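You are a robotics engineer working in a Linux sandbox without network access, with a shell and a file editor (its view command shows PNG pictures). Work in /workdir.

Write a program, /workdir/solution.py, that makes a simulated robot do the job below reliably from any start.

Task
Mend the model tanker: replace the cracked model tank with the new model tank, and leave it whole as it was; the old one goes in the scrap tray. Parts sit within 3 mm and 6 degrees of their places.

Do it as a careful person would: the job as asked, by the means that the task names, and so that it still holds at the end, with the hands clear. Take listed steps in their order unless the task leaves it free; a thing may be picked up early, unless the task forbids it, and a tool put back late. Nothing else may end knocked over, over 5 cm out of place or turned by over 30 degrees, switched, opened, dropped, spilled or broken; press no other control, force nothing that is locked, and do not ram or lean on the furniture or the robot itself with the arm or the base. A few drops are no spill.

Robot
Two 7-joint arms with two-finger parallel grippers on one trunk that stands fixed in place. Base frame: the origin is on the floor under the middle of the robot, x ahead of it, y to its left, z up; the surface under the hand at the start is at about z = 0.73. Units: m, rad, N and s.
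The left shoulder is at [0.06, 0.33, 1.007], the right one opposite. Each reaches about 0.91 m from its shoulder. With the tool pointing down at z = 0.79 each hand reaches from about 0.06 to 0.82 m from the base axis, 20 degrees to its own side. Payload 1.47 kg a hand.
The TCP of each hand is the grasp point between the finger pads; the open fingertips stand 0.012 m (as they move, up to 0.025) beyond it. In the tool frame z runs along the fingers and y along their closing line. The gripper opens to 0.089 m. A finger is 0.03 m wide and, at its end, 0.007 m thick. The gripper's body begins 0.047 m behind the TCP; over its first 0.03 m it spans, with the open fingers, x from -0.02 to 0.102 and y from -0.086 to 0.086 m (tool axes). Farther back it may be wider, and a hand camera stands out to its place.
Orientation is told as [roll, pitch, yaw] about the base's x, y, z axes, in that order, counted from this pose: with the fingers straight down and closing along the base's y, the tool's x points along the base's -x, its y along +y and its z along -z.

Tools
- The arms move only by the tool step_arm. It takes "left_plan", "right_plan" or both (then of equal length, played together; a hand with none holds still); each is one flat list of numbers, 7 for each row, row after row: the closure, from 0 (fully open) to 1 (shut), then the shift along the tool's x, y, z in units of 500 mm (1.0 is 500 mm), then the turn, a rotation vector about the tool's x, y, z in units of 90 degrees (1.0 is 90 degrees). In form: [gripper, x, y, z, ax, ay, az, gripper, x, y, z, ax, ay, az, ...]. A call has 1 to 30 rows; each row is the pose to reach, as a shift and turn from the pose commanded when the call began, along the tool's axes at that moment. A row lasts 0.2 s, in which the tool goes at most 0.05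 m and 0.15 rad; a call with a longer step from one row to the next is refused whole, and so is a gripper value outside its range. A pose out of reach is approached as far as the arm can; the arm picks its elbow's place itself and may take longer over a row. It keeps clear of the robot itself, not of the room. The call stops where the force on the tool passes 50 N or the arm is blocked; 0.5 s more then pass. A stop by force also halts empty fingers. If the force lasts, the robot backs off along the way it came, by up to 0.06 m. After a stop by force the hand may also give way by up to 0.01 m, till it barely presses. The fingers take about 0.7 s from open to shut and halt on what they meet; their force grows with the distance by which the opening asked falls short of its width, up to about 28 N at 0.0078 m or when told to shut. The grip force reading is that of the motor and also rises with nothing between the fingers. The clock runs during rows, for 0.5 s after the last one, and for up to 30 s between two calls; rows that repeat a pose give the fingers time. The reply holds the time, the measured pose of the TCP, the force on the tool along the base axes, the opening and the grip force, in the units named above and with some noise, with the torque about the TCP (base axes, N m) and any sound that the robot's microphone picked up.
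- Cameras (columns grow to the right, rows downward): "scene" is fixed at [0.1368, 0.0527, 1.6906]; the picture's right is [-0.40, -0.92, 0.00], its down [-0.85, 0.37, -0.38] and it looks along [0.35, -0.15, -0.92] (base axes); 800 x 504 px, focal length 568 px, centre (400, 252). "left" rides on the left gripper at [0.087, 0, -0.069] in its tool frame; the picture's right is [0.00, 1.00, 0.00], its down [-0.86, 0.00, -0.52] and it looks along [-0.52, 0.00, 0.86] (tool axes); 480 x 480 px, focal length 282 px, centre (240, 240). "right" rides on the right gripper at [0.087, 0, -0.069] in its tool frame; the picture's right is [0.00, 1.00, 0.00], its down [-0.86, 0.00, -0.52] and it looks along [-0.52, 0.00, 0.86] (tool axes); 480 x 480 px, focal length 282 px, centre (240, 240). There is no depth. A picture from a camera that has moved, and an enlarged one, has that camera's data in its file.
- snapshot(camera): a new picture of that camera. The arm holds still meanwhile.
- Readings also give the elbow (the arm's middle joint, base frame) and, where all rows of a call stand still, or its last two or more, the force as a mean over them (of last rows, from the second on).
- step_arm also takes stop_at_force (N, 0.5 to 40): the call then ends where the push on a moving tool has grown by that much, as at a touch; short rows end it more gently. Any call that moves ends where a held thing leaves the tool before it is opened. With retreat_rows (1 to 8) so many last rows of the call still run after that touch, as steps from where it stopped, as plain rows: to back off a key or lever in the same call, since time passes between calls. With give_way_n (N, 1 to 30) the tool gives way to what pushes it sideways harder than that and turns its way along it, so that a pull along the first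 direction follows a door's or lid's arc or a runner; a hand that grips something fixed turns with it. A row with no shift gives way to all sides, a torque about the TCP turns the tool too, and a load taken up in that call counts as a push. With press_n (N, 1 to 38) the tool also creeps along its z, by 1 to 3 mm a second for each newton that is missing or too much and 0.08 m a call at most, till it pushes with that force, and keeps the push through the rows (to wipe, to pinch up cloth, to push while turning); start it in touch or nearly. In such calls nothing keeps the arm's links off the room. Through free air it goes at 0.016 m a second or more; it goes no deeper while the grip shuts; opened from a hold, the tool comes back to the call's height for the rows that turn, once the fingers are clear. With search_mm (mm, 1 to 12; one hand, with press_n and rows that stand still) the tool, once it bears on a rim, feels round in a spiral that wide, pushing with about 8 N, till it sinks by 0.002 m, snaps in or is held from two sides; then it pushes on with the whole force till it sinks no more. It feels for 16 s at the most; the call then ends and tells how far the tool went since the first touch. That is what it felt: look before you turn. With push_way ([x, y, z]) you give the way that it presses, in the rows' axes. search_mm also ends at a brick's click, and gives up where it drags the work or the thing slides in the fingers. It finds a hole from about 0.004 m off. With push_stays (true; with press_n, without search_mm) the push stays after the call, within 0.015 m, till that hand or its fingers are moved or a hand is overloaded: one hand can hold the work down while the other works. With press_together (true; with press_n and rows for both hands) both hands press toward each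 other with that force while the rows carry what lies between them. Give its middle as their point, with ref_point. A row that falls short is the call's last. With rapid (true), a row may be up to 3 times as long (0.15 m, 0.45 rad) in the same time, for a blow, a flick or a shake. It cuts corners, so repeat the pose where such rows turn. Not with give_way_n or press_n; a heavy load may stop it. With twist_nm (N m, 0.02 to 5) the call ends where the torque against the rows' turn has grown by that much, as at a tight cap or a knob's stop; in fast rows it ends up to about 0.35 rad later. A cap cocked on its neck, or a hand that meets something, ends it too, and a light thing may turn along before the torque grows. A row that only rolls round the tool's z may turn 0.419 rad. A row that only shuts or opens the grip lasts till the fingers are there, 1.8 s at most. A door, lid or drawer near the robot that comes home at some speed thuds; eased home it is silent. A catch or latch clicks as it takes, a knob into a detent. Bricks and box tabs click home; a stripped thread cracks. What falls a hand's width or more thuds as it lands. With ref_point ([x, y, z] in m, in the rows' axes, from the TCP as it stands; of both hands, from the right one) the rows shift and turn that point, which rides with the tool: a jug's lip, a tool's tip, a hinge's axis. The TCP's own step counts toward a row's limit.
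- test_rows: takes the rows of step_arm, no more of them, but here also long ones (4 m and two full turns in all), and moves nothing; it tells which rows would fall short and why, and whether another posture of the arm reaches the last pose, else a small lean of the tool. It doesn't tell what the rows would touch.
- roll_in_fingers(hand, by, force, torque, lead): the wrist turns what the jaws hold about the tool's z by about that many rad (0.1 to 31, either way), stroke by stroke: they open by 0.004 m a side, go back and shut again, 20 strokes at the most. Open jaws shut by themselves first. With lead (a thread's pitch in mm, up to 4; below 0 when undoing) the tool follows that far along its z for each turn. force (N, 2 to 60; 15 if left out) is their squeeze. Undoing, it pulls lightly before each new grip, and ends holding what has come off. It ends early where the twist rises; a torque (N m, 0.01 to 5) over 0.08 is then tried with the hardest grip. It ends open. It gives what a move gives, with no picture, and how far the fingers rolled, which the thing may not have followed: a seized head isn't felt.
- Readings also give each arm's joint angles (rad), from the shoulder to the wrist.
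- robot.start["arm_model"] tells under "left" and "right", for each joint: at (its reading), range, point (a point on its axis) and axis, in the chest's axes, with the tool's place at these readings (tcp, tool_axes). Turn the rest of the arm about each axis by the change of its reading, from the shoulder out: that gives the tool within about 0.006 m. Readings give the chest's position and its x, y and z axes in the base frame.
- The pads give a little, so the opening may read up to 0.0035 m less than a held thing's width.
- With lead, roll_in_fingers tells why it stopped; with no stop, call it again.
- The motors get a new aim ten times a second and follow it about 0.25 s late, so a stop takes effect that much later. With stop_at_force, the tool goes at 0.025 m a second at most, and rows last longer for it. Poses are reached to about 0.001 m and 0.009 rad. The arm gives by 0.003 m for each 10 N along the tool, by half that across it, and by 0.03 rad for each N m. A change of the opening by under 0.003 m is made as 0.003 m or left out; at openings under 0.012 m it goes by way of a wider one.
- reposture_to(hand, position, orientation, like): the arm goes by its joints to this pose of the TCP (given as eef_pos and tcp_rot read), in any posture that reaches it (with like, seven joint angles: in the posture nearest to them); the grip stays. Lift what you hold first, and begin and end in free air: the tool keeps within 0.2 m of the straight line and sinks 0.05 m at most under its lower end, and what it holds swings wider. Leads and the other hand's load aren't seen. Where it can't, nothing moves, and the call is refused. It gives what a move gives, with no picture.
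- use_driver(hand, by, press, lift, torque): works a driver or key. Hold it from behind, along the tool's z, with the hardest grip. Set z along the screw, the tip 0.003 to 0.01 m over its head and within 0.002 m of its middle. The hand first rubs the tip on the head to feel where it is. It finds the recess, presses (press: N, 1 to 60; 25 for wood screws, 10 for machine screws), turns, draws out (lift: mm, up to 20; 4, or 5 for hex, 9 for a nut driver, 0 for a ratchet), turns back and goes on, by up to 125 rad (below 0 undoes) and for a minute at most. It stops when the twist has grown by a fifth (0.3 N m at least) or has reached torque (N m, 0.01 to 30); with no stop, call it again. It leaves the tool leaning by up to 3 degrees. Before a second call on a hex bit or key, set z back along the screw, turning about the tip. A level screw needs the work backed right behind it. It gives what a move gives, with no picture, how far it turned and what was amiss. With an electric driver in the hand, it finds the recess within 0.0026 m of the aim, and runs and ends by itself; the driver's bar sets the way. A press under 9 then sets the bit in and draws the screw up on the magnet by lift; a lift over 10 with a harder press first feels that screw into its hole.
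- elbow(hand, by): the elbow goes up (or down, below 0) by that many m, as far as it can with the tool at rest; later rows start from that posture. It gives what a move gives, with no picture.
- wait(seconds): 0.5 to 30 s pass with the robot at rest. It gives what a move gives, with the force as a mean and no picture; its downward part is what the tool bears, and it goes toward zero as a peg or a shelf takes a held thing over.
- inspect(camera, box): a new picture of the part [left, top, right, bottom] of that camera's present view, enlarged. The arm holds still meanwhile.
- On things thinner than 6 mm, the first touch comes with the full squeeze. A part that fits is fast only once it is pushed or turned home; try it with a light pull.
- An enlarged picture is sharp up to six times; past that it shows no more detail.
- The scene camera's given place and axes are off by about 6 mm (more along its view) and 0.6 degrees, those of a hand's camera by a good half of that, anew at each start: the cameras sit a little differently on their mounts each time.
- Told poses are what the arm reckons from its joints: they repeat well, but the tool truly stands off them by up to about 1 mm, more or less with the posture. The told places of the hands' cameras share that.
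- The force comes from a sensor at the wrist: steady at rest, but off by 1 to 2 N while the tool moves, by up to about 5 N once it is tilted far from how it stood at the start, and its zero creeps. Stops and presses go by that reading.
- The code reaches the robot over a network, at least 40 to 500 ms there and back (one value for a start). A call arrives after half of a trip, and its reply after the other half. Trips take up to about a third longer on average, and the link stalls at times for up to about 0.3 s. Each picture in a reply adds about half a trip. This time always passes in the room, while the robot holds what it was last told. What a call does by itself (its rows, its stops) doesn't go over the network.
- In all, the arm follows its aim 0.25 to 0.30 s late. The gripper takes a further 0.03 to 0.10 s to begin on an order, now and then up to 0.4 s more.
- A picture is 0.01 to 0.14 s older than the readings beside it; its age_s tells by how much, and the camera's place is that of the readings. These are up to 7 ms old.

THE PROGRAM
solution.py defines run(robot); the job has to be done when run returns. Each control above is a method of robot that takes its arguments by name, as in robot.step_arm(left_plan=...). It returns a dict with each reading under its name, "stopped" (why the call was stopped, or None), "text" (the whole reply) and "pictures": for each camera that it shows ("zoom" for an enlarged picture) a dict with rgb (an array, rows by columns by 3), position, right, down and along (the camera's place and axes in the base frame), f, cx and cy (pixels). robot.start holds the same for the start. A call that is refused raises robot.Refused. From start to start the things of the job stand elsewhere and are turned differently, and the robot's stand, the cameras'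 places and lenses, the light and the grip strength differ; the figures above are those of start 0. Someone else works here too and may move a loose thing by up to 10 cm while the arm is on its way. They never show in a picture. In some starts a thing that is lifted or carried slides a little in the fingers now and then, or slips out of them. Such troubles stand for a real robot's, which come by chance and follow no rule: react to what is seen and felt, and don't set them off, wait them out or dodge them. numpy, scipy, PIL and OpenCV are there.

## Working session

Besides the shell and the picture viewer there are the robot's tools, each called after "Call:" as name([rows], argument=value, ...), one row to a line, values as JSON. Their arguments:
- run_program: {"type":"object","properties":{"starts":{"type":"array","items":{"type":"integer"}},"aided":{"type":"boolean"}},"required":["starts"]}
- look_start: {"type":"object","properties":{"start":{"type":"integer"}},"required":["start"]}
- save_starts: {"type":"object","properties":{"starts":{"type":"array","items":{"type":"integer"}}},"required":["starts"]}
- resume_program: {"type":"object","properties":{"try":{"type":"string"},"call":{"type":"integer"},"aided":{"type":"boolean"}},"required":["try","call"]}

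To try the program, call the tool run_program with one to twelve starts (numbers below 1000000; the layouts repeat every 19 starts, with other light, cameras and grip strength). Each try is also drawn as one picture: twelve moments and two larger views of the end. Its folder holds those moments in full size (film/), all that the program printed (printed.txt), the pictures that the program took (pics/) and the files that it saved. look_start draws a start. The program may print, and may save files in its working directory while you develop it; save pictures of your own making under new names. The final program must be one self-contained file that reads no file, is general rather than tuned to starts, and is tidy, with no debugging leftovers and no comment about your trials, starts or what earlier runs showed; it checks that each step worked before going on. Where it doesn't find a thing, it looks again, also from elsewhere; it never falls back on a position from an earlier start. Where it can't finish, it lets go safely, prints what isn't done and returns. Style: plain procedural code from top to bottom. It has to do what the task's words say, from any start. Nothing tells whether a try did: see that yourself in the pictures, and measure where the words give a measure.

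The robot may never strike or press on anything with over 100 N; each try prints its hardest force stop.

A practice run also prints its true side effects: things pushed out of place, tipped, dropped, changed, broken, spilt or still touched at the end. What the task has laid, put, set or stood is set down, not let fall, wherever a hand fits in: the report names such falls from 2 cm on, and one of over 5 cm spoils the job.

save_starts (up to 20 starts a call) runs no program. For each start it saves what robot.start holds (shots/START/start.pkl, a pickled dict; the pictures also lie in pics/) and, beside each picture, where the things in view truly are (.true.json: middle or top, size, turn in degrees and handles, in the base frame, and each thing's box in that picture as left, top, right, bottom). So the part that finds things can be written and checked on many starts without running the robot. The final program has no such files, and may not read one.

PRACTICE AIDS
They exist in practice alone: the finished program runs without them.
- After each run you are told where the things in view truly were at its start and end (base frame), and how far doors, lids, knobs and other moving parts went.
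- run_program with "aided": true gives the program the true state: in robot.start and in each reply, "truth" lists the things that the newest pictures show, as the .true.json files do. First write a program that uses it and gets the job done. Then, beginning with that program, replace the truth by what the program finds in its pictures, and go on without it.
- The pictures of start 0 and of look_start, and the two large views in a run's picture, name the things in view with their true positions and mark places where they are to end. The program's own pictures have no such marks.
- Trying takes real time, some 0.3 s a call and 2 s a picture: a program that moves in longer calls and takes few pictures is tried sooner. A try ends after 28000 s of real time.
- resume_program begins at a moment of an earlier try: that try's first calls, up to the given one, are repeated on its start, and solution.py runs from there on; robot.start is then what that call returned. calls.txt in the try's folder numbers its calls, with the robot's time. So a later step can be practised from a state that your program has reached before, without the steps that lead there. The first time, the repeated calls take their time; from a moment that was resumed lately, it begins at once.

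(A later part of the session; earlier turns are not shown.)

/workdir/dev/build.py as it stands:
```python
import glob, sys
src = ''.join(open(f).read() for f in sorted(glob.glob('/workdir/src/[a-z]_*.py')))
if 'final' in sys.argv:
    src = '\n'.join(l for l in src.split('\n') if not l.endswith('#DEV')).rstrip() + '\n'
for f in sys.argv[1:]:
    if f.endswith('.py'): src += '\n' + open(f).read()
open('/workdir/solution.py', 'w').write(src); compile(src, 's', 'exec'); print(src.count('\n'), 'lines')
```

```bash
cd /workdir; cat src/f_plan.py src/h_run.py src/z_dev.py
```

```text
# ---------------------------------------------------------------------------
# Choosing the hand, the grasp and the place
# ---------------------------------------------------------------------------

HOVER = 60
STEEP = -0.55
REST = {'left': hand_pose((330, 400, 1057), 0), 'right': hand_pose((500, -310, 1060), -0.8)}


def relief(job, but=None):
    """The height of what stands on each cell of the ground.

    The leaflet and other things stand behind the board, and there may be walls beyond its ends.
    """
    heights = np.full(GROUND.shape[:2], job.level, np.float32)
    if job.board is not None:
        beyond = abs(job.on_board) - BOARD_SIZE / 2
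        heights[beyond.max(2) > 8] -= BOARD
        behind = job.on_board[..., 0] - BOARD_SIZE[0] / 2
        strayed = max(beyond[cells_of(where(but)[:3, 3])][1], 0) if but else 0
        heights += np.clip(np.maximum(behind - 35, beyond[..., 1] - strayed - 100) * 3, 0, 260)
    for shape, pose in bodies(job, but):
        for part in shape:
            corners = apply(pose, part.points)
            hull = cv2.convexHull(np.c_[cells_of(corners)[::-1]].astype(np.int32))
            heights = np.maximum(heights, cv2.fillConvexPoly(np.full_like(heights, TABLE - 20), hull, corners[:, 2].max()))
    return heights


def clearance(tools, points, heights):
    points = apply_each(tools, points)
    return (points[..., 2] - heights[cells_of(points)]).min(-1)


def efforts(arm, tools, points, heights):
    """How awkward it is for the arm to work at each of these poses, with the other one at rest; inf if it can't."""
    reach = np.maximum(stretch(arm, raised(tools, HOVER)), stretch(arm, withdrawn(tools, HOVER)))
    hand, wrist = arm.side * tools[:, 1, 3], arm.side * wrist_of(tools)[:, 1]
    inmost = 200 + min(arm.side * pose[1, 3] for pose in REST.values())
    able = ((reach > 300) & (reach < REACH) & (abs(wrist_turn(arm, tools)) < 2.6) & (tools[:, 2, 2] < STEEP)
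            & (np.minimum(hand, wrist) > inmost) & (wrist < np.maximum(arm.outmost, hand + 20)))
    able[able] = clearance(tools[able], points[able] if points.ndim == 3 else points, heights) > 0.5
    return np.where(able, (np.maximum(abs(reach - 480) - 110, 0) / 30) ** 2 + (1 - tools[:, 2, 2] ** 2) * 12, np.inf)


def fingertips_on(point, tool):
    """The tool, turned as it is, with the lowest edge of its shut fingertips on this point."""
    tip = apply(tool, np.array([-14.5 * np.clip(tool[2, 0] / 0.06, -1, 1), 0, tip_depth(0)]))
    return frame(point - tip) @ tool


def hold_down_pose(job, helper, strap, pulling, heights):
    """The cost and the pose of the helper's bearing on the cab, the tank or the rear locker,
    near a strap but clear of the other hand, which is pulling at this pose."""
    chassis, points = where(job.chassis), gripper_points(0)
    other_hand = cKDTree(apply(pulling, gripper_points(70)))
    outward = np.sign(chassis[1, 0] * helper.side)
    tools, costs = [], []
    for x, z in ((-88, 97.2), (-36, 94), (36, 94), (78, 85.4)):
        apart = (x - strap.seat[0, 3]) * outward
        for turn, lean in itertools.product((-0.6, -0.3, 0, 0.3, 0.6), (0.4, 0.6)) if apart > 0 else ():
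            turned = hand_pose((0, 0, 0), np.arctan2(*chassis[1::-1, 0] * outward) + turn, -lean)
            tools.append(fingertips_on(apply(chassis, np.array([x, 0, z])), turned))
            gap = min(other_hand.query(apply(raised(tools[-1], up), points))[0].min() for up in (0, 30))
            costs.append(abs(turn) + 150 / gap + apart / 6 if gap > 15 else np.inf)
    costs += efforts(helper, raised(np.array(tools), 9), points, heights)
    return costs.min(), tools[costs.argmin()]


def finger_zone(part, margin):
    half = part.bulk[:, 1].max() + margin
    return lattice((-17, 17), (-half, half), (0, 0), CELL)


def room_in(free):
    """For each cell of the ground, how far it is to one that isn't free."""
    return cv2.distanceTransform(free.astype(np.uint8), cv2.DIST_L2, 3) * CELL


def distrust(job, tools):
    """The cost of these poses of the tool for lying near ones at which a step has failed."""
    failed = sum(norm((tools - tool)[:, :3] * (1, 1, 1, 0.03), axis=(1, 2)) < 1 for tool in job.failures)
    return 8 * failed ** 2


def plan_push(job, part):
    """The arm, and the poses of its shut fingertips before and after the push that gets a part most room."""
    with_it, without, points = relief(job), relief(job, part), gripper_points(0)
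    room = room_in(job.board & (without < job.level + 1))
    skin = apply(where(part), skin_of(part.shape)[0])
    middle, starts, ends, gains = skin.mean(0), [], [], []
    for way in disc(1, 0):
        lane = skin[abs(np.cross(skin - middle, way)[:, 2]) < 16]
        rear = middle + way * ((lane - middle) @ way).min()
        track = [cells_of(skin + way * length) for length in (0, 12, 24, 36)]
        overlaps = [np.mean(without[cells] > job.level + 1) for cells in track]
        bumps = max(overlaps) > overlaps[0] + 0.03
        gain = -np.inf if bumps else np.mean([np.sqrt(room[cells]) for cells in track[1:]])
        for gap, depth, turn, lean in itertools.product((14, 24), (2, 14), np.arange(4) * QUARTER, (0, -0.5)):
            turned = hand_pose((0, 0, 0), np.arctan2(way[1], way[0]) + turn, lean)
            starts.append(fingertips_on(rear - way * gap - (0, 0, depth), turned))
            ends.append(frame(way * (gap + 28)) @ starts[-1])
            gains.append(10 * gain + depth / 10 - gap / 10)
    starts, ends = np.array(starts), np.array(ends)
    costs = np.array([efforts(arm, starts, points, with_it) + efforts(arm, ends, points, without) for arm in job.arms])
    costs += distrust(job, starts) - np.array(gains)
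    if part.on is not None or costs.min() == np.inf:
        raise RuntimeError(f'no hand can get at the {part.name}')
    row, column = np.unravel_index(costs.argmin(), costs.shape)
    return job.arms[row], starts[column], ends[column]


def free_spots(job, part):
    """Poses in which a part could stand on the board, in order of their cost: for not being
    upright, for the lack of room around them and for the way there."""
    free = job.free & (relief(job, part) < job.level + 1)
    bare = room_in(free)
    for other in job.parts:
        if other is not part and other.found and other.on is None:
            free[cells_of(apply(other.pose, finger_zone(other, 35)))] = False
    room = room_in(free)
    places = GROUND[::6, ::6][bare[::6, ::6] > 24]
    ways = norm(places - where(part)[:2, 3], axis=1)
    heading = np.arctan2(*where(job.chassis)[1::-1, 0])
    spots = []
    for (stance, cost), yaw in itertools.product(part.stances, heading + np.arange(8) * np.pi / 4):
        pose = grounded(job, part, frame(turn=(0, 0, yaw)) @ frame(turn=stance))
        body, fingers = (cells_of(places[:, None] + apply(pose, points)[:, :2])
                         for points in (part.bulk, finger_zone(part, 12)))
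        gaps = np.minimum(room[body].min(1), room[fingers].min(1))
        costs = cost + 40 / np.clip(gaps, 1, 50) + ways / 300
        spots += [(costs[index], frame((*places[index], 0)) @ pose) for index in np.flatnonzero(bare[body].all(1))]
    return sorted(spots, key=lambda spot: spot[0])


def plan(job, part, go_home):
    """The arm, the grasp and the goal of a part's next move, and what the goal lies on; None if no hand can do it.

    A part that is to go home goes by way of the board if no single grasp takes it there.
    Costs are kept in tables with a row for each arm and a column for each grasp.
    """
    heights, here = relief(job, part), where(part)
    tools, proper, plain = (np.array([getattr(grasp, name) for grasp in part.grasps]) for name in ('tool', 'proper', 'cost'))
    points = np.array([gripper_points(grasp.opening) for grasp in part.grasps])

    def costs_at(pose, so_far):
        costs = np.broadcast_to(so_far, (2, len(tools))).astype(float)
        for arm, row in zip(job.arms, costs):
            left = np.isfinite(row)
            row[left] += efforts(arm, pose @ tools[left], points[left], heights)
        return costs + distrust(job, pose @ tools)

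    if held(job, part):
        taking = np.where([[arm.holds is part and arm.grasp is grasp for grasp in part.grasps] for arm in job.arms], 0, np.inf)
    else:
        taking = costs_at(here, plain + [[0.4 * arm.resting] for arm in job.arms])
    if part in job.straps and not held(job, part) and is_home(part, 8, 0.2):
        taking[:, ~proper | (plain > 0)] = np.inf
        for row, column in np.argwhere(np.isfinite(taking)):
            bracing = hold_down_pose(job, job.arms[1 - row], part, here @ tools[column], heights)[0]
            taking[row, column] += min(bracing / 10, 30)
    if part.home is job.tray:
        goals = [goal for home in homes(part) for goal in rolled_over(part, home)]
        homing = [costs_at(goal, 8 * (goal[2, 2] < 0.9)) for goal in goals]
    else:
        goals, end_for_end = homes(part), 0 if part in job.tanks else 8
        homing = [costs_at(goal, np.where(proper, extra, np.inf)) for goal, extra in zip(goals, (0, end_for_end))]
    options = [(taking + costs, goal, part.home) for costs, goal in zip(homing, goals) if go_home]
    best = min([costs.min() for costs, _, _ in options], default=np.inf)
    if best > (1000 if held(job, part) else 12):
        onward = plain + np.min(homing, axis=0)
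        again = onward.min() + 30
        if go_home and again == np.inf:
            raise RuntimeError(f'no hand can reach the place of the {part.name}')
        for stance, cost in part.stances:
            stood = grounded(job, part, frame(turn=stance)) @ tools
            able = (stood[:, 2, 2] < STEEP) & (apply_each(stood, points)[..., 2].min(1) > job.level + 0.5)
            onward = np.minimum(onward, np.where(able, again + plain + 1.5 * cost, np.inf))
        for extra, spot in free_spots(job, part):
            if taking.min() + extra + 5 >= best:
                break
            costs = costs_at(spot, taking + extra + 5)
            if costs.min() < best:
                options.append((costs + min(costs_at(spot, onward).min(), 150), spot, None))
                best = min(best, options[-1][0].min())
    if best == np.inf:
        return None
    costs, goal, carrier = min(options, key=lambda option: option[0].min())
    row, column = np.unravel_index(costs.argmin(), costs.shape)
    log_plan(job, part, best, job.arms[row], part.grasps[column], goal, carrier)  #DEV
    return job.arms[row], part.grasps[column], goal, carrier


# ---------------------------------------------------------------------------
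# The job
# ---------------------------------------------------------------------------

def next_move(job):
    """The part to move next and whether it is to go home or aside; None when all are in place.

    The parts go home in their order, and before each, whatever is above it on the chassis comes off.
    A part that has fallen, or doesn't stand upright yet, is seen to first.
    """
    due = next((part for part in job.parts if not part.placed), None)
    if due is None:
        return None
    above = [part for part in job.parts[job.parts.index(due) + 1:]
             if part.on is job.chassis and job.chassis in (due.on, due.home) and not (part in job.straps and due in job.straps)]
    astray = [part for part in job.parts if part.on is None and (part.fallen or part.pose[2, 2] < 0.995)]
    part = (astray + above[::-1] + [due])[0]
    return part, part is due and not above


def clear_hands(job):
    """Draws the hands up from the work, and stands on the board what they hold."""
    for arm in job.arms:
        if arm.aim[2, 3] < job.level + 160:
            move(job.robot, arm, *(drawn_in(arm, withdrawn(arm.aim, by)) for by in (25, HOVER)), pace=5)
    for arm in job.arms:
        if arm.holds:
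            rest(job, other_arm(job, arm))
            set_down(job, arm, go_home=False)


def give_up(job):
    """Lowers what is still held onto whatever is under it, and lets go."""
    for arm in job.arms:
        if arm.holds:
            move(job.robot, arm, raised(arm.aim, TABLE - arm.aim[2, 3]), pace=3, stop_at_force=3)
            let_go(job, arm, None)
        rest(job, arm)


def run(robot):
    job = new_job(robot)
    start_log(job)  #DEV
    for _ in range(12):
        try:
            clear_hands(job)
            survey(job)
            if next_move(job) is None:
                print('The tanker is mended.')
                log('END')  #DEV
                return
            for part, go_home in itertools.islice(iter(lambda: next_move(job), None), 16):
                log('====', part.name, go_home)  #DEV
                pick_up(job, part, go_home)
                set_down(job, part.on, go_home)
        except (RuntimeError, robot.Refused) as trouble:
            print('Trouble:', trouble)
            log('TROUBLE', trouble)  #DEV
    try:
        give_up(job)
    except (RuntimeError, robot.Refused) as trouble:
        print('Trouble:', trouble)
    missing = [part.name for part in job.parts if not (part.placed and part.found)]
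    print('Not in place: ' + ', '.join(missing) if missing else 'All parts were put in place, but the last look failed.')
    log('END GAVE UP')  #DEV


import pickle, copy  #DEV
FORCE_HOLD = False  #DEV
DROPS, DROP_P, PHASES = 0, {}, ['carry']  #DEV
np.set_printoptions(precision=2, suppress=True, linewidth=220)  #DEV
DEV = Record(n=0, clock=0, verbose=True, job=None, file=None, calls=0, truth={}, reply=None, carrying=None, drops=0)  #DEV
def deg(v): return np.r_[v[:3], np.degrees(v[3:])]  #DEV
def short(p): return None if p is None else np.round(np.r_[p[:3, 3], np.degrees(np.arctan2(p[1, 0], p[0, 0])), np.degrees(np.arccos(np.clip(p[2, 2], -1, 1)))], 1)  #DEV
def force(arm): return 'F %s' % DEV.reply[arm.name + '_wrist_force']  #DEV
def log(*a): print('%6.1f' % DEV.clock, *a, file=DEV.file, flush=True)  #DEV
class Spy:  #DEV
    def __init__(s, r): s.r = r; s.Refused = r.Refused; s.start = r.start  #DEV
    def __getattr__(s, n):  #DEV
        def call(**k):  #DEV
            part, DEV.carrying = DEV.carrying, None  #DEV
            if n == 'step_arm' and part and DEV.drops < DROPS and DEV.rng.random() < DROP_P.get(part.name.split()[-1], 0) and not getattr(part, 'dropped', 0) > DEV.rng.random():  #DEV
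                (key, p), = k.items(); p = np.reshape(p, (-1, 7)); i = DEV.rng.integers(max(1, len(p) - 1)); p = p[:i + 3].copy(); p[i:, 0] = max(0, 1 - (part.on.grasp.width + 6) / 89)  #DEV
                s.r.step_arm(**{key: p.ravel().tolist()}); rep = s.r.step_arm(**{key: [1, 0, 0, 0, 0, 0, 0]}); DEV.calls += 2; DEV.drops += 1; part.dropped = .8  #DEV
                log('DROP', part.name); rep = dict(rep, stopped='the held thing left the tool')  #DEV
            else: rep = getattr(s.r, n)(**k); DEV.calls += 1  #DEV
            t = rep.get('truth')  #DEV
            if t: watch(t['things'] if isinstance(t, dict) else t)  #DEV
            if t: DEV.truth = t['things'] if isinstance(t, dict) else t  #DEV
            return rep  #DEV
        return call  #DEV
def watch(ts):  #DEV
    now = {}  #DEV
    for t in ts:  #DEV
        if 'centre' in t and 'board' not in t['name']: now.setdefault(t['name'], []).append(np.r_[np.array(t['centre']) * 1000, t['yaw'], t['tilt']])  #DEV
    if getattr(DEV, 'now', None) is None or str(now) != DEV.now: DEV.now = str(now); print('%6.1f' % DEV.clock, 'c%d' % DEV.calls, *['%s %s' % (k[-13:], np.array(v).round().astype(int).tolist()) for k, v in sorted(now.items())], file=open('truth.txt', 'a'))  #DEV
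def start_log(job): DEV.job = job; DEV.file = open('log.txt', 'w'); job.robot = Spy(job.robot); DEV.rng = np.random.default_rng(int(job.robot.start['pictures']['scene']['rgb'][:50].sum()))  #DEV
def versus(thing, pose):  #DEV
    key = {'chassis': 'chassis', 'scrap tray': 'scrap tray', 'cracked tank': 'cracked', 'new tank': 'new model', 'ladder': 'ladder'}.get(thing.name, 'strap')  #DEV
    c = [(np.array(t['centre']) * 1000, t['yaw'], t['tilt']) for t in DEV.truth if key in t['name'] and 'centre' in t]  #DEV
    if not c or pose is None: return ''  #DEV
    p = corners_of(thing.shape); m = apply(pose, (p.min(0) + p.max(0)) / 2); c = min(c, key=lambda c: norm(c[0] - m))  #DEV
    return 'ERR %s yaw %.1f tilt %s' % (np.round(m - c[0], 1), (short(pose)[3] - c[1] + 90) % 180 - 90, c[2])  #DEV
def trace(arm, reply):  #DEV
    DEV.clock = reply['clock']; DEV.reply = reply  #DEV
    snd = [l for l in reply['text'].splitlines() if l.startswith('heard')]  #DEV
    log('      c%d' % DEV.calls, arm.name, np.round(arm.pose[:3, 3], 1), 'off', np.round(arm.pose[:3, 3] - arm.aim[:3, 3], 1), 'F', reply[arm.name + '_wrist_force'], 'open', round(arm.opening, 1), 'elb', reply[arm.name + '_elbow'][1], 'q3 %.2f' % arm.twist, snd or '', (reply['stopped'] or '').replace('the force on the tool changed by as much as was asked', 'touch').split('; the commanded')[0][:200])  #DEV
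def keep(view):  #DEV
    v = copy.copy(view); v.rgb = view.rgb.astype('u1'); j = copy.copy(DEV.job)  #DEV
    if j: j.robot = None  #DEV
    pickle.dump((v, j), open('view%03d.pkl' % DEV.n, 'wb')); log('view', DEV.n, 'c%d' % DEV.calls); DEV.n += 1  #DEV
def dump_map(job): cv2.imwrite('map%d.png' % job.surveys, (job.free * 150 + job.board * 80).astype('u1')[::-1, ::-1])  #DEV
def log_plan(job, part, best, arm, g, goal, carrier): log('plan', part.name, '%.1f' % best, arm.name, 'tilt %.2f %.2f' % tuple(np.arccos(min(1, -(p @ g.tool)[2, 2])) for p in (where(part), goal)), 'w %.0f c %.0f' % (g.width, g.cost), 'cam', np.sign(g.tool[0, 0]), 'to', short(goal), carrier and carrier.name, 'stretch', [round(stretch(arm, raised(p @ g.tool, HOVER))) for p in (where(part), goal)])  #DEV
```

```bash
cd /workdir; cat src/g_hands.py
```

```text
# ---------------------------------------------------------------------------
# Moving about and looking
# ---------------------------------------------------------------------------

def travel(job, arm, target):
    """Goes to the target, rising first as far as is needed to pass over everything."""
    heights = cv2.dilate(relief(job), np.ones((5, 5), np.uint8))
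    points = gripper_points(max(arm.opening, arm.asked))
    if arm.holds:
        points = np.vstack([points, apply(arm.holds.pose, arm.holds.bulk)])
    way = [arm.aim] + poses_between(arm, arm.aim, target, 8)
    lacks = [(12 - clearance(pose, points, heights), pose[2, 3]) for pose in way]
    level = max([height + lack for lack, height in lacks if lack > 0], default=0)
    corners = [drawn_in(arm, raised(pose, level - pose[2, 3])) for pose in (arm.aim, target) if pose[2, 3] < level]
    move(job.robot, arm, *corners, target, pace=30 if arm.holds else 40)


def rest(job, arm):
    if not arm.resting:
        if arm.aim[2, 3] < job.level + 195:
            travel(job, arm, drawn_in(arm, raised(arm.aim, job.level + 200 - arm.aim[2, 3])))
        go_by_joints(job.robot, arm, REST[arm.name])
        arm.resting = True


def take_turn(job, arm):
    """Clears the way for an empty hand, and straightens its arm if that has become twisted."""
    rest(job, other_arm(job, arm))
    if abs(arm.twist) > 0.5:
        rest(job, arm)


def go_to_look(job, arm, pose):
    travel(job, arm, drawn_in(arm, pose))
    if arm.asked < FULLY_OPEN:
        set_opening(job.robot, arm, FULLY_OPEN)


def look_around(job, place):
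    """Four views of a place from four sides, from over the board and not so near that the elbow swings out."""
    board = GROUND[job.board & (GROUND[..., 0] > 420)]
    middle = np.r_[board[norm(board - place, axis=1).argmin()], job.level + 180]
    arm = max(job.arms, key=lambda arm: arm.side * middle[1])
    take_turn(job, arm)
    views = []
    for turn in (-2.35, -0.8, 0.8, 2.35):
        go_to_look(job, arm, hand_pose(middle, bearing(arm, hand_pose(middle, 0)) + turn))
        views.append(look(job, arm))
    return views


def hunt(job, part, wide_views):
    """Looks for a part that may lie any way up: where it was last known to be, then where it seems to be."""
    place = where(part)[:2, 3]
    for _ in range(3):
        views = look_around(job, place) + wide_views
        guesses = tumbled_guesses(job, part, views)
        found = locate(job, part, views, guesses)
        last, place = place, (where(part) if found else guesses[0][0])[:2, 3]
        if norm(place - last) < 60:
            break
    return found


def may_stay_in_tray(job, tank):
    """A tank that has fallen into the tray, or leans on its rim, is set down afresh if that can be done."""
    if is_in_tray(job, tank) and not tank.fallen:
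        return True
    return is_in_tray(job, tank, 65) and (job.surveys > 5 or plan(job, tank, go_home=True) is None)


def survey(job):
    """Looks over the whole board with both cameras, each time from another place, and finds all loose things."""
    ahead, height = ((560, 1080), (530, 1040), (600, 1010))[job.surveys % 3]
    middle = 0 if job.board is None else GROUND[job.board][:, 1].mean()
    job.surveys += 1
    for arm in sorted(job.arms, key=lambda arm: arm.resting):
        rest(job, arm)
        go_to_look(job, arm, hand_pose((ahead, middle + 230 * arm.side, height), -arm.side * QUARTER, 0.54))
        if arm.mount is None:
            calibrate(job.robot, arm)
    views = [look(job, arm) for arm in job.arms]
    map_board(job, views)
    for thing in job.things:
        lost = thing in job.parts and thing.pose is not None and not thing.found
        if not lost and (thing.on in (None, job.tray) or thing is job.ladder and job.chassis.found):
            thing.found = locate(job, thing, views, upright_guesses(job, thing, views, anywhere=True))
    if all(thing.found and not thing.fallen for thing in job.things) and job.ladder.on is not job.chassis:
        for part in riders(job, job.chassis):
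            part.found = locate(job, part, views, [], least=0.45)
    for part in job.parts:
        if not part.found and part.pose is not None and job.chassis.found:
            part.found = hunt(job, part, views)
            part.fallen = part.on is None
        if part.placed and part.home is job.chassis:
            part.placed = is_home(part, 5, 0.1)
    map_board(job, views)
    dump_map(job)  #DEV
    missing = [thing.name for thing in job.things if not thing.found]
    if missing:
        raise RuntimeError('not found: ' + ', '.join(missing))
    if may_stay_in_tray(job, job.tanks[0]):
        put_on(job.tanks[0], job.tray, where(job.tanks[0]))
        job.tanks[0].placed = True


def find(job, arm, thing):
    """Measures a thing, and what it is on, from where the hand is, or else from higher up."""
    for attempt in range(2):
        if attempt:
            move(job.robot, arm, drawn_in(arm, raised(arm.aim, 20)), drawn_in(arm, raised(arm.aim, 70)))
        views = [look(job, arm)]
        if all(locate(job, each, views, upright_guesses(job, each, views)) for each in (thing.on, thing) if each):
            return
    thing.found = thing not in job.parts
    raise RuntimeError(f'the {thing.name} is not where it was')


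# ---------------------------------------------------------------------------
# Pressing with the fingertips
# ---------------------------------------------------------------------------

def touch(job, arm, tool):
    """Lowers the shut fingertips until they touch, at about this pose.
    Gives the pose there and the force that is read in free air."""
    arm.asked = 0
    move(job.robot, arm, raised(tool, 30), pace=8)
    move(job.robot, arm, raised(tool, 10), pace=8)
    zero = arm.force
    touched = move(job.robot, arm, raised(tool, -7), pace=1.5, stop_at_force=3)
    log('touch', touched, 'dz %.1f' % (arm.pose[2, 3] - tool[2, 3]), force(arm))  #DEV
    if not touched:
        raise RuntimeError('the fingertips found nothing to press on')
    return arm.pose, zero


def bear_down(job, arm, contact, zero, push):
    """Presses with this force, or until a catch snaps. The fingertips neither slide nor drag anything along.

    The arm gives so much that rows cannot ask for its full force; the last of it is asked for as a force.
    """
    sounds, tip = len(job.heard), np.array([0, 0, tip_depth(0)])
    for _ in range(30):
        load, depth = arm.force - zero, contact[2, 3] - arm.aim[2, 3]
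        if load[2] > push or 'snap' in job.heard[sounds:]:
            return
        if depth > 29:
            play(job.robot, arm, [arm.aim] * 5, press_n=push, push_way=(-arm.aim[2, :3]).tolist())
            arm.aim = raised(arm.aim, depth - min(depth * push / max(load[2], 1), 45))
            return
        drift = apply(arm.pose, tip) - apply(contact, tip)
        step = np.r_[np.clip(0.3 * load[:2] - drift[:2], -1.5, 1.5), -np.clip(0.6 * (push - load[2]), 1, 3)]
        play(job.robot, arm, [frame(step) @ arm.aim] * 2)


def lift_off(job, arm, contact):
    move(job.robot, arm, contact, raised(contact, 12), pace=3)
    move(job.robot, arm, raised(arm.aim, 25), pace=8)
    arm.aim = arm.pose


def press_home(job, arm, strap):
    """Presses on a strap, ever harder, until it snaps in."""
    contact, zero = touch(job, arm, fingertips_on(apply(where(strap), np.array([0, 0, 52.9])), arm.aim))
    bear_down(job, arm, contact, zero, 38)
    log('   press', deg(change(contact, arm.pose)), force(arm))  #DEV
    lift_off(job, arm, contact)
    set_opening(job.robot, arm, FULLY_OPEN)


def push_out(job, part):
    """Pushes a fallen part that is too hemmed in to be taken a little way into the open."""
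    arm, start, end = plan_push(job, part)
    log('==== push', part.name, arm.name, short(start), (end - start)[:3, 3])  #DEV
    take_turn(job, arm)
    arm.asked = 0
    travel(job, arm, raised(start, HOVER))
    if move(job.robot, arm, start, pace=4, stop_at_force=3):
        job.failures.append(start)
    else:
        move(job.robot, arm, end, pace=3, stop_at_force=7)
        part.pose = frame((arm.pose - start)[:3, 3] * 0.8) @ part.pose
    log('dragged', arm.pose[:3, 3] - start[:3, 3], force(arm))  #DEV
    move(job.robot, arm, raised(arm.aim, HOVER), pace=8)
    part.found = hunt(job, part, [])
    if not part.found:
        raise RuntimeError(f'the {part.name} is not to be seen after the push')


# ---------------------------------------------------------------------------
# Taking a part
# ---------------------------------------------------------------------------

def let_go(job, arm, carrier):
    """Opens the fingers and draws them up. In the tray they open only a little, or they could wedge in it."""
    part, arm.holds = arm.holds, None
    put_on(part, carrier, where(part))
    set_opening(job.robot, arm, arm.grasp.width + 6 if carrier is job.tray else arm.grasp.opening)
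    move(job.robot, arm, withdrawn(arm.aim, HOVER), pace=20)


def comes_free(job, arm, tool, zero, heights):
    """Draws the held part up to these heights. If something heavy hangs on it, it is let down again."""
    if FORCE_HOLD and heights == [4.5]: return False  #DEV
    for height in heights:
        move(job.robot, arm, raised(tool, height), pace=1.5)
        log('   pull', height, force(arm), arm.heard[-1:])  #DEV
    if arm.force[2] > zero[2] - 2.5:
        return True
    move(job.robot, arm, tool, pace=1.5)
    return False


def unclip(job, arm, tool, zero):
    """Pulls the held strap out of its catch. If that lifts the chassis, the other hand holds it down."""
    if comes_free(job, arm, tool, zero, [4.5]) and comes_free(job, arm, tool, zero, [9]):
        return
    helper = other_arm(job, arm)
    cost, brace = hold_down_pose(job, helper, arm.holds, tool, relief(job))
    log('brace', cost, short(brace), np.round(apply(inv(where(job.chassis)), brace[:3, 3])))  #DEV
    if cost == np.inf:
        raise RuntimeError('no hand can hold the chassis down')
    helper.asked, aside = 0, frame((0, 60 * helper.side, 50)) @ brace
    travel(job, helper, aside)
    contact, unloaded = touch(job, helper, brace)
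    for push, height in ((20, 14), (35, 25)):
        bear_down(job, helper, contact, unloaded, push)
        free = comes_free(job, arm, tool, zero, [6, 10, height])
        if free:
            break
    lift_off(job, helper, contact)
    move(job.robot, helper, aside)
    rest(job, helper)
    if not free:
        raise RuntimeError(f'the {arm.holds.name} does not come out of its catch')


def reach_for(job, part, go_home):
    """Brings a hand above a part, wherever it has got to, in the grasp that suits its next move."""
    for _ in range(5):
        choice = plan(job, part, go_home)
        if choice is None:
            push_out(job, part)
            continue
        arm, grasp = choice[:2]
        take_turn(job, arm)
        believed = where(part)
        arm.grasp, arm.asked = grasp, grasp.opening
        travel(job, arm, withdrawn(believed @ grasp.tool, HOVER))
        start = arm.aim
        find(job, arm, part)
        if agree(believed, where(part), 5, 0.08) and agree(start, arm.aim, 10, 0.1):
            return arm
    raise RuntimeError(f'the {part.name} does not keep its place')


def pick_up(job, part, go_home):
    """Takes a part and lifts it clear. Until that has worked, the tool's pose counts as a failure."""
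    robot, arm = job.robot, reach_for(job, part, go_home)
    tool = where(part) @ arm.grasp.tool
    job.failures.append(tool)
    move(robot, arm, withdrawn(tool, HOVER - 15))
    if move(robot, arm, tool, pace=5, stop_at_force=4) and arm.pose[2, 3] > tool[2, 3] + 3:
        raise RuntimeError(f'the fingers met something above the {part.name}')
    zero = arm.force
    set_opening(robot, arm, 0)
    if abs(arm.opening - arm.grasp.width) > 3:
        set_opening(robot, arm, arm.grasp.opening)
        raise RuntimeError(f'the fingers did not close on the {part.name}')
    clipped, carrier = part in job.straps and is_home(part, 8, 0.2), part.on
    put_on(part, arm, where(part))
    part.pose = frame((0, -(part.pose @ arm.grasp.pinch)[1, 3], 0)) @ part.pose
    arm.holds, part.placed, part.fallen = part, False, False
    try:
        if clipped:
            unclip(job, arm, tool, zero)
        elif not comes_free(job, arm, tool, zero, [9]):
            raise RuntimeError(f'something hangs on the {part.name}')
    except RuntimeError:
        if arm.holds:
            let_go(job, arm, carrier)
        raise
    DEV.carrying = part if 'lift' in PHASES else None  #DEV
    move(robot, arm, raised(tool, HOVER), pace=12)
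    look(job, arm)
    job.failures.pop()


# ---------------------------------------------------------------------------
# Putting a part down
# ---------------------------------------------------------------------------

RIM = 6.0
SIDE_STEPS = [(0, 0), (0, 0.6), (0, -0.6), (1, 1.1), (-1, -1.1), (-1.5, 0.3), (1.5, -0.3), (0, 1.7), (0, -1.7)]


def stand(job, arm, goal):
    """Lowers the held part until it stands at the goal."""
    tool = goal @ inv(arm.holds.pose)
    touched = move(job.robot, arm, raised(tool, HOVER - 10), raised(tool, 5), pace=5, stop_at_force=3)
    touched = touched or move(job.robot, arm, raised(tool, -12), pace=1.2, stop_at_force=2.5)
    log('stand', touched, 'dz %.1f' % (arm.pose[2, 3] - tool[2, 3]))  #DEV
    if not touched or arm.pose[2, 3] > tool[2, 3] + (9 if arm.holds is job.ladder else 4):
        raise RuntimeError(f'the {arm.holds.name} found no firm place to stand')


def enter(job, arm, seat, side_step):
    """Leads the held part into its seat on the chassis. Tells whether it went in.

    Its foot goes in aslant, a corner first and well inside the rim; that corner then
    moves up against the rim, which lines the two up, and the part comes upright.
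    """
    robot, part, chassis = job.robot, arm.holds, job.chassis

    def tool(signs, out, height, roll, pitch):
        corner = np.r_[np.multiply(part.peg, signs), 0]
        shift = corner + np.sign(corner) * out + (*side_step, height)
        turn = (-signs[1] * part.slant[0] * roll, signs[0] * part.slant[1] * pitch, 0)
        return where(chassis) @ seat @ frame(shift, turn) @ frame(-corner) @ inv(part.pose)

    def height(signs):
        return apply(inv(where(chassis) @ seat) @ where(part), np.r_[np.multiply(part.peg, signs), 0])[2]

    corners = list(itertools.product((-1, 1), repeat=2))
    slanted = np.array([tool(signs, 0, RIM, 1, 1) for signs in corners])
    costs = efforts(arm, slanted, gripper_points(arm.grasp.opening), relief(job))
    signs = corners[np.lexsort([stretch(arm, slanted), costs])[0]]
    move(robot, arm, tool(signs, -2, RIM + 4, 1, 1), pace=4)
    believed, views = where(chassis), [look(job, arm)]
    locate(job, chassis, views, upright_guesses(job, chassis, views))
    if not agree(believed, where(chassis), 4, 0.05):
        raise RuntimeError('the chassis has moved')
    move(robot, arm, tool(signs, -2, RIM + 2, 1, 1), pace=2)
    move(robot, arm, tool(signs, -2, RIM - 2.3, 1, 1), pace=1, stop_at_force=2.5)
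    depth = height(signs)
    log('enter', signs, side_step, 'depth %.1f' % depth, 'at', deg(change(tool(signs, -2, RIM - 2.3, 1, 1) @ part.pose, where(part))), force(arm))  #DEV
    move(robot, arm, tool(signs, 1.5, depth, 1, 1), pace=1)
    log('   side', force(arm))  #DEV
    move(robot, arm, tool(signs, 1.5, depth - 0.3, 0, 1), tool(signs, 1.2, depth - 0.6, 0, 0), pace=2)
    log('   upright', force(arm))  #DEV
    touched = move(robot, arm, tool(signs, 0.8, -9, 0, 0), pace=1, stop_at_force=4)
    log('   down %.1f' % height((0, 0)), force(arm))  #DEV
    if not touched:
        raise RuntimeError(f'the {part.name} found nothing to sit on')
    return height((0, 0)) < 2.8


def fit_in(job, arm, goal):
    """Puts the held part into its seat on the chassis, feeling for it from side to side."""
    seat = inv(where(job.chassis)) @ goal
    above = raised(goal, RIM + 5) @ inv(arm.holds.pose)
    move(job.robot, arm, raised(above, arm.aim[2, 3] - above[2, 3] - 4))
    DEV.carrying = arm.holds if 'lower' in PHASES else None  #DEV
    if move(job.robot, arm, above, pace=5, stop_at_force=6):
        raise RuntimeError(f'the {arm.holds.name} met something above its seat')
    for side_step in SIDE_STEPS:
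        if enter(job, arm, seat, side_step):
            return
        move(job.robot, arm, raised(arm.aim, 6), pace=2)
    raise RuntimeError(f'the {arm.holds.name} does not go into its seat')


def carry(job, arm, go_home):
    """Carries the held part to above its goal, wherever that has got to. Gives the goal and what it lies on."""
    part = arm.holds
    for _ in range(5):
        choice = plan(job, part, go_home)
        if choice is None:
            raise RuntimeError(f'there is no place for the {part.name}')
        goal, carrier = choice[2:]
        DEV.carrying = part if 'carry' in PHASES else None  #DEV
        travel(job, arm, raised(goal, HOVER) @ inv(part.pose))
        DEV.carrying = None  #DEV
        if carrier is None:
            look(job, arm)
            return goal, carrier
        believed = where(carrier)
        find(job, arm, carrier)
        goal = where(carrier) @ inv(believed) @ goal
        if agree(raised(goal, HOVER), where(part), 10, 0.1):
            return goal, carrier
    raise RuntimeError(f'the {carrier.name} does not keep its place')


def set_down(job, arm, go_home):
    """Puts the held part at its goal and looks whether it is where it should be."""
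    part = arm.holds
    goal, carrier = carry(job, arm, go_home)
    job.failures.append(goal @ arm.grasp.tool)
    job.heard.clear()
    if carrier is job.chassis:
        fit_in(job, arm, goal)
    else:
        stand(job, arm, goal)
    let_go(job, arm, carrier)
    clips = carrier is job.chassis and part in job.straps
    if clips and job.heard[-1:] != ['snap']:
        press_home(job, arm, part)
    find(job, arm, part)
    log('placed' if carrier else 'parked', part.name, carrier and deg(min((change(h, where(part)) for h in homes(part)), key=norm)))  #DEV
    if clips and job.heard[-1:] != ['snap']:
        raise RuntimeError(f'the {part.name} has not snapped in')
    if carrier and not (is_home(part, 2.5, 0.06) if carrier is job.chassis else is_in_tray(job, part)):
        raise RuntimeError(f'the {part.name} does not sit in its place')
    part.placed = carrier is not None
    job.failures.pop()
```

```bash
cd /workdir; for f in dev/o_lift.py dev/o_lower.py dev/o_drop.py dev/t7.py dev/t13.py dev/sum.sh dev/t9.py; do echo "== $f"; cat $f; done
```

```text
== dev/o_lift.py
DROPS, DROP_P, PHASES = 3, dict(tank=.35, strap=.3, ladder=.4), ['lift']
== dev/o_lower.py
DROPS, DROP_P, PHASES = 3, dict(tank=.7, strap=.5, ladder=.7), ['lower']
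== dev/o_drop.py
DROPS, DROP_P = 2, dict(strap=.3, ladder=.25, tank=.5)
== dev/t7.py
exec(open('/workdir/dev/lib.py').read())
DEV.file = open('/tmp/log.txt', 'w')
def true_job(k):
    st = pickle.load(open(f'shots/{k}/start.pkl', 'rb')); t = truth(k)
    job = new_job(Record(start=st))
    for thing, n in ((job.chassis, 'model tanker chassis'), (job.tray, 'scrap tray'), (job.parts[1], 'new model tank')):
        thing.pose, thing.found = t[n], True
    b = ([x for kk in (k, k + 19) for c in ('scene', 'left', 'right') for x in json.load(open(f'/workdir/shots/{kk}/pics/000_{c}.true.json'))['things'] if 'board' in x['name'] and 'centre' in x] + [dict(centre=(.64, -.09), yaw=-88)])[0]
    job.on_board = (GROUND - np.array(b['centre'][:2]) * 1000) @ frame(turn=(0, 0, np.radians(b['yaw'] + 90)))[:2, :2]
    job.board = (abs(job.on_board) < (160, 380)).all(-1); job.free = job.board.copy()
    for a in job.arms: a.outmost = a.side * b['centre'][1] * 1000 + 420
    return job
def plan_all(job):
    out = []
    for _ in range(16):
        if not next_move(job): break
        part, home = next_move(job)
        try: arm, grasp, goal, carrier = plan(job, part, home)
        except TypeError as e: out.append('FAIL ' + str(e)); break
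        o = f'{part.name[:3]}:{arm.name[0]}' + '%.0f' % (10 * np.arccos(min(1, -(where(part) @ grasp.tool)[2, 2]))) + ('c%.0f' % grasp.cost if grasp.cost else '')
        if part in job.straps and part.on is job.chassis:
            cost, brace = hold_down_pose(job, other_arm(job, arm), part, where(part) @ grasp.tool, relief(job, part))
            o += f'[{cost:.0f} x{apply(inv(where(job.chassis)), brace[:3, 3])[0]:.0f}]'
        if carrier is job.chassis and part not in job.tanks and not agree(goal, homes(part)[0], 1, .1): o += 'FLIP'
        out.append(o)
        put_on(part, carrier, goal); part.placed = carrier is not None
        for a in job.arms: a.resting = a is not arm
    return out
if __name__ == '__main__' and sys.argv[0].endswith('t7.py'):
  for k in range(19):
    t0 = time.time(); job = true_job(k); t1 = time.time()
    print(k, *plan_all(job), '%.1f %.1f' % (t1 - t0, time.time() - t1))
  print([len(p.grasps) for p in job.parts])
== dev/t13.py
exec(open('/workdir/dev/t10.py').read())
from multiprocessing import Pool
import os
cv2.setNumThreads(1)
cases = all_cases()
def one(i):
    c = cases[i]; vs, job, part = open_case(c); f = f'/tmp/found{i}.pkl'
    if not os.path.exists(f):
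        ok = locate(job, part, vs[6:] + vs[:2], tumbled_guesses(job, part, vs[6:] + vs[:2])); pickle.dump((ok, part.pose), open(f, 'wb'))
    ok, part.pose = pickle.load(open(f, 'rb')); part.found = ok; job.failures = []
    out = '%2d %-6s t%3d err %.0f |' % (i, part.name[:6], c['truth'][4], err(part, part.pose, c['truth'])[0])
    if not ok: return out + ' not found'
    map_board(job, vs[:2])
    for _ in range(4):
        ch = plan(job, part, False)
        if ch is None:
            arm, tool, end = plan_push(job, part); shift = (end - tool)[:3, 3] * .6; out += f' drag {arm.name[0]} {shift.round()} {short(tool)}'; part.pose = frame(shift) @ part.pose; continue
        arm, grasp, goal, carrier = ch
        out += f' {arm.name[0]} w{grasp.width:.0f} c{grasp.cost:.0f} tilt %.0f>%.0f to %.0f;' % (*[np.degrees(np.arccos(min(1, -(p @ grasp.tool)[2, 2]))) for p in (where(part), goal)], short(goal)[4])
        put_on(part, None, goal)
        if goal[2, 2] > .99: break
    return out
if sys.argv[0].endswith('t13.py'):
  with Pool(2) as p:
    for o in p.imap(one, [int(a) for a in sys.argv[1:]] or range(len(cases))): print(o, flush=True)
== dev/sum.sh
#!/bin/bash
# summary of runs: dev/sum.sh 017
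for d in /workdir/runs/$1*; do echo "== $(basename $d)"; python - $d <<'P'
import sys, re
out = []
for l in open(sys.argv[1] + '/log.txt'):
    w = l.split(); t = w[0]; r = ' '.join(w[1:])
    if r.startswith('===='): out.append('\n %s %s' % (t, r[5:]))
    elif r.startswith('plan') and '|' not in out[-1][-1:]: out.append(re.search(' (left|right) ', r).group(1)[0].upper() + re.search(r'tilt (\S+)', r).group(1)[1:3] + ('' if ' c 0 ' in r else re.search(r'w \d+ c \d+', r).group(0).replace(' ', '')))
    elif r.startswith('TROUBLE'): out.append('!! ' + r[8:160])
    elif r.startswith('pull'): out.append('p%s:%s' % (w[2], re.search(r'(\S+)\]', r).group(1)))
    elif r.startswith('brace'): out.append('BR')
    elif r.startswith('dragged'): out.append(r)
    elif r.startswith('END'): out.append(r)
    elif r.startswith('press'): out.append('P' + re.search(r'F \[.* (\S+)\]', r).group(1))
    elif r.startswith('down'): out.append('d' + w[2])
    elif r.startswith('stand'): out.append('st' + w[-1])
    elif r.startswith('placed'): out.append('OK' + ''.join(' %.1f' % float(x) for x in re.search(r'\[(.*)\]', r).group(1).split()[:3]))
    elif r.startswith('parked'): out.append('pk')
    elif r.startswith('hold'):
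        v = [float(x) for x in r.split('[')[2].strip(']').split()]
        if max(map(abs, v[:3])) > 2 or max(map(abs, v[3:])) > 2.5: out.append('HOLD%s' % [round(x, 1) for x in v])
    elif r.startswith('locate') and 'ERR' in r:
        v = [float(x) for x in re.search(r'ERR \[(.*?)\]', r).group(1).split()]; s = float(re.search(r' (-?\d\.\d\d) ', r).group(1))
        if s < .5: out.append('{%s s%.2f}' % (w[2], s))
    elif 'heard' in r and r.startswith('c'): out.append('<%s>' % re.search(r"heard: (.*?)'", r).group(1))
print(*out)
P
done
== dev/t9.py
exec(open('/workdir/dev/lib.py').read())
DEV.file = sys.stdout
def loadv(run, ns):
    out = []
    for n in ns:
        v, j = pickle.load(open(f'/workdir/runs/{run}/view{n:03d}.pkl', 'rb')); v.rgb = v.rgb.astype('f4'); sort_colours(v, j.level); out.append(v)
    return out, j
```

```bash
cd /workdir; export OMP_NUM_THREADS=1 OPENBLAS_NUM_THREADS=1; python dev/build.py; time python dev/t7.py; cat dev/t10.py; cat dev/lib.py
```

```text
1760 lines
0 lad:l0 rea:r0[28 x-84] fro:l0[27 x74] cra:r0 new:l0 fro:l0 rea:r0 lad:r0 0.2 2.3
1 lad:r0 rea:r0[27 x-84] fro:l2[22 x38] cra:r0 new:l2 fro:r0 rea:r0 lad:r0 0.2 2.5
2 lad:l0 rea:r0[27 x-84] fro:l0[26 x80] cra:r0 new:l0 fro:l0 rea:l0 lad:l0 0.2 2.3
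3 lad:r0 rea:r0[27 x-84] fro:l0[27 x74] cra:l0 new:l0 fro:l0 rea:r0 lad:r0 0.2 2.5
4 lad:r0 rea:r0[27 x-84] fro:l0[27 x80] cra:r0 new:r0 fro:l0 rea:l0 lad:r0 0.2 2.2
5 lad:l0 rea:r0[27 x-84] fro:l0[26 x80] cra:r0 new:r0 fro:l0 rea:l0 lad:l0 0.2 2.2
6 lad:r2 rea:r2[22 x-38] fro:r4[19 x-90] cra:r2 new:l6 fro:r2 rea:r0 lad:r2 0.2 2.6
7 lad:r0 rea:r0[27 x-84] fro:l2[22 x38] cra:r0 new:l4 fro:r2 rea:r0 lad:r0 0.2 2.6
8 lad:r0 rea:r0[27 x-84] fro:r4[18 x-90] cra:r0 new:r0 fro:r0 rea:r0 lad:r0 0.2 2.2
9 lad:r0 rea:r0[27 x-84] fro:l0[26 x80] cra:r0 new:l0 fro:l0 rea:r0 lad:r0 0.2 2.3
10 lad:l0 rea:r0[27 x-84] fro:l0[26 x80] cra:r0 new:l0 fro:l0 rea:r0 lad:r0 0.2 2.4
11 lad:l0 rea:r0[27 x-84] fro:l0[26 x80] cra:r0 new:l0 fro:l0 rea:l0 lad:l0 0.2 2.3
12 lad:r0 rea:r0[28 x-90] fro:r4[19 x-90] cra:r0 new:l2 new:r4 fro:r0 rea:r0 lad:r0 0.2 3.4
13 lad:l0 rea:r0[27 x-84] fro:l0[26 x80] cra:r0 new:l0 fro:l0 rea:r0 lad:r0 0.2 2.3
14 lad:r0 rea:r0[27 x-84] fro:l0[26 x80] cra:r0 new:l0 fro:l0 rea:r0 lad:r0 0.2 2.3
15 lad:l0 rea:r0[27 x-84] fro:l0[26 x80] cra:r0 new:l0 fro:l0 rea:l0 lad:l0 0.2 2.3
16 lad:l0 rea:r0[27 x-84] fro:l0[26 x80] cra:r0 new:l0 fro:l0 rea:l0 lad:l0 0.2 2.3
17 lad:r0 rea:r0[27 x-84] fro:l2[22 x38] cra:r0 new:l2 fro:l2 rea:r0 lad:r0 0.2 2.8
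18 lad:r0 rea:r0[27 x-84] fro:l0[26 x80] cra:r0 new:l0 fro:l0 rea:r0 lad:r0 0.2 2.5
[624, 624, 744, 744, 624]
exec(open('/workdir/dev/t9.py').read())
DEV.file = open('/tmp/log.txt', 'w')
def all_cases():
    out = []
    for f in sorted(glob.glob('/workdir/runs/02[3-9]*/cases.pkl')):
        for c in pickle.load(open(f, 'rb')): out.append(dict(c, run=f.split('/')[-2]))
    return out
def open_case(c):
    vs, job = loadv(c['run'], range(c['first'], c['first'] + 10)); part = job.parts[c['part']]
    fresh = new_job(Record(start=pickle.load(open('/workdir/shots/0/start.pkl', 'rb'))))
    for a, b in zip(job.things, fresh.things):
        for k, v in vars(b).items():
            if k not in ('on', 'pose', 'found', 'placed', 'home'): setattr(a, k, v)
    return vs, job, part
def err(part, pose, t):
    p = corners_of(part.shape); m = apply(pose, (p.min(0) + p.max(0)) / 2)
    tilt = np.degrees(np.arccos(np.clip(pose[2, 2], -1, 1)))
    return norm(m - t[:3]), min(abs(tilt - t[4]), abs(180 - tilt - t[4]) if part.name == 'ladder' else 999)
def draw(vs, job, part, poses):
    return [overlay(v, [(part.shape, inv(camera_of(v)) @ p) for p in poses]) for v in vs]
if sys.argv[0].endswith('t10.py'):
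    ims = []
    for i, c in enumerate(all_cases()):
        v, j = pickle.load(open(f'/workdir/runs/{c["run"]}/view{c["first"] + 7:03d}.pkl', 'rb'))
        u = np.rint(pixels_of(v, c['truth'][:3])).astype(int); im = np.pad(v.rgb, ((130, 130), (130, 130), (0, 0)))[u[1]:u[1] + 260, u[0]:u[0] + 260].copy()
        cv2.putText(im, str(i), (5, 20), 0, .7, (255, 0, 255), 2); ims.append(im)
    sheet(ims, 7)
import glob, pickle, sys, json, time
import numpy as np
from PIL import Image
np.set_printoptions(precision=2, suppress=True, linewidth=220)
src = ''.join(open(f).read() for f in sorted(glob.glob('/workdir/src/[a-z]_*.py')))
exec(compile(src, 'src', 'exec'))
def LD(f): return pickle.load(open('/workdir/runs/' + f + '.pkl', 'rb'))
NOM = np.eye(4); NOM[:3, :3] = Rotation.from_matrix(np.c_[[0, 1, 0], [-0.856, 0, -0.517], [-0.517, 0, 0.856]]).as_matrix(); NOM[:3, 3] = [87, 0, -69.5]
def oldview(p):
    T = np.eye(4); T[:3, :3] = Rotation.from_matrix(np.c_[p['right'], p['down'], p['along']]).as_matrix(); T[:3, 3] = np.array(p['position']) * 1000
    return Record(rgb=p['rgb'].astype('f4'), f=p['f'], centre=np.array([p['cx'], p['cy']]) - .5, tool=T @ inv(NOM), opening=p.get('opening', .0888) * 1000)
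def deg(v): return np.r_[v[:3], np.degrees(v[3:])]
def overlay(view, items, others=(), z=1):
    im = np.clip(view.rgb, 0, 255).astype('u1')
    if z > 1: im = cv2.resize(im, None, fx=z, fy=z, interpolation=cv2.INTER_CUBIC)
    for k, (s, p) in enumerate(items):
        pts, n = outline(view, s, p, [o for j, o in enumerate(items) if j != k] + list(others), 4)
        for q, m in zip((project(view, pts) + .5) * z - .5, n):
            im[int(round(q[1])), int(round(q[0]))] = (0, 255, 255)
    return im
def sheet(ims, cols=3, out='/workdir/v/a.png'):
    h = max(i.shape[0] for i in ims); w = max(i.shape[1] for i in ims); rows = -(-len(ims) // cols)
    M = np.zeros((rows * h, cols * w, 3), 'u1')
    for k, i in enumerate(ims): M[k // cols * h:k // cols * h + i.shape[0], k % cols * w:k % cols * w + i.shape[1]] = i if i.ndim == 3 else i[..., None]
    Image.fromarray(M).save(out)
def LV(run, n): return pickle.load(open(f'/workdir/runs/{run}/view{n:03d}.pkl', 'rb'))[0]
def truth(k):
    t = {}
    for c in ('scene', 'left', 'right'):
        for x in json.load(open(f'/workdir/shots/{k}/pics/000_{c}.true.json'))['things']:
            if 'centre' in x: t[x['name']] = frame((x['centre'][0] * 1000, x['centre'][1] * 1000, 739), (0, 0, np.radians(x['yaw'])))
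    t['model tanker chassis'] = t['model tanker chassis'] @ frame((18, 0, 0)); return t
def survey_views(k):
    vs = []
    for j, n in enumerate((0, 3)):
        v = LV(f'009_start{k}', n); v.arm.mount = pickle.load(open(f'runs/009_start{k}/mounts.pkl', 'rb'))[j]; v.rgb = v.rgb.astype('f4')
        v.own = [(gripper_shape(v.opening), v.tool)]; sort_colours(v, 739); vs.append(v)
    return vs
def paint(v):
    col = dict(red=(255, 0, 0), pink=(255, 150, 150), wood=(150, 90, 30), yellow=(255, 255, 0), blue=(0, 0, 255), silver=(130, 130, 130), tin=(110, 110, 160), board=(0, 110, 0))
    return np.clip(sum(v.colours[c][..., None] * np.array(x) for c, x in col.items()), 0, 255).astype('u1')
real	0m50.531s
user	0m49.871s
sys	0m0.608s
```

```bash
cd /workdir; export OMP_NUM_THREADS=1 OPENBLAS_NUM_THREADS=1; rm -f /tmp/found*.pkl; time timeout 570 python dev/t13.py 2>&1 | cut -c1-170
```

```text
 0 ladder t180 err 2 | drag l [-25.   0.   0.] [459.8  -8.  769.6 180.  151.4] l w28 c0 tilt 2>0 to 0;
 1 rear s t 90 err 2 | r w62 c0 tilt 1>0 to 90; r w62 c0 tilt 34>56 to 0;
 2 front  t 78 err 2 | r w62 c6 tilt 22>11 to 90; r w62 c0 tilt 34>56 to 0;
 3 ladder t124 err 3 | r w28 c0 tilt 33>23 to 0;
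 4 ladder t  0 err 1 | r w28 c0 tilt 34>34 to 0;
 5 rear s t  0 err 1 | r w62 c0 tilt 1>0 to 0;
multiprocessing.pool.RemoteTraceback: 
"""
Traceback (most recent call last):
  File "/workdir/dev/t13.py", line 17, in one
    arm, tool, end = plan_push(job, part); shift = (end - tool)[:3, 3] * .6; out += f' drag {arm.name[0]} {shift.round()} {short(tool)}'; part.pose = frame(shift) @ part.
                     ~~~~~~~~~^^^^^^^^^^^
  File "src", line 1154, in plan_push
RuntimeError: no hand can get at the ladder
"""

The above exception was the direct cause of the following exception:

Traceback (most recent call last):
  File "/workdir/dev/t13.py", line 25, in <module>
    for o in p.imap(one, [int(a) for a in sys.argv[1:]] or range(len(cases))): print(o, flush=True)
             ~~~~~~^^^^^^^^^^^^^^^^^^^^^^^^^^^^^^^^^^^^^^^^^^^^^^^^^^^^^^^^^^
RuntimeError: no hand can get at the ladder
real	1m8.570s
user	2m10.508s
sys	0m3.917s
```

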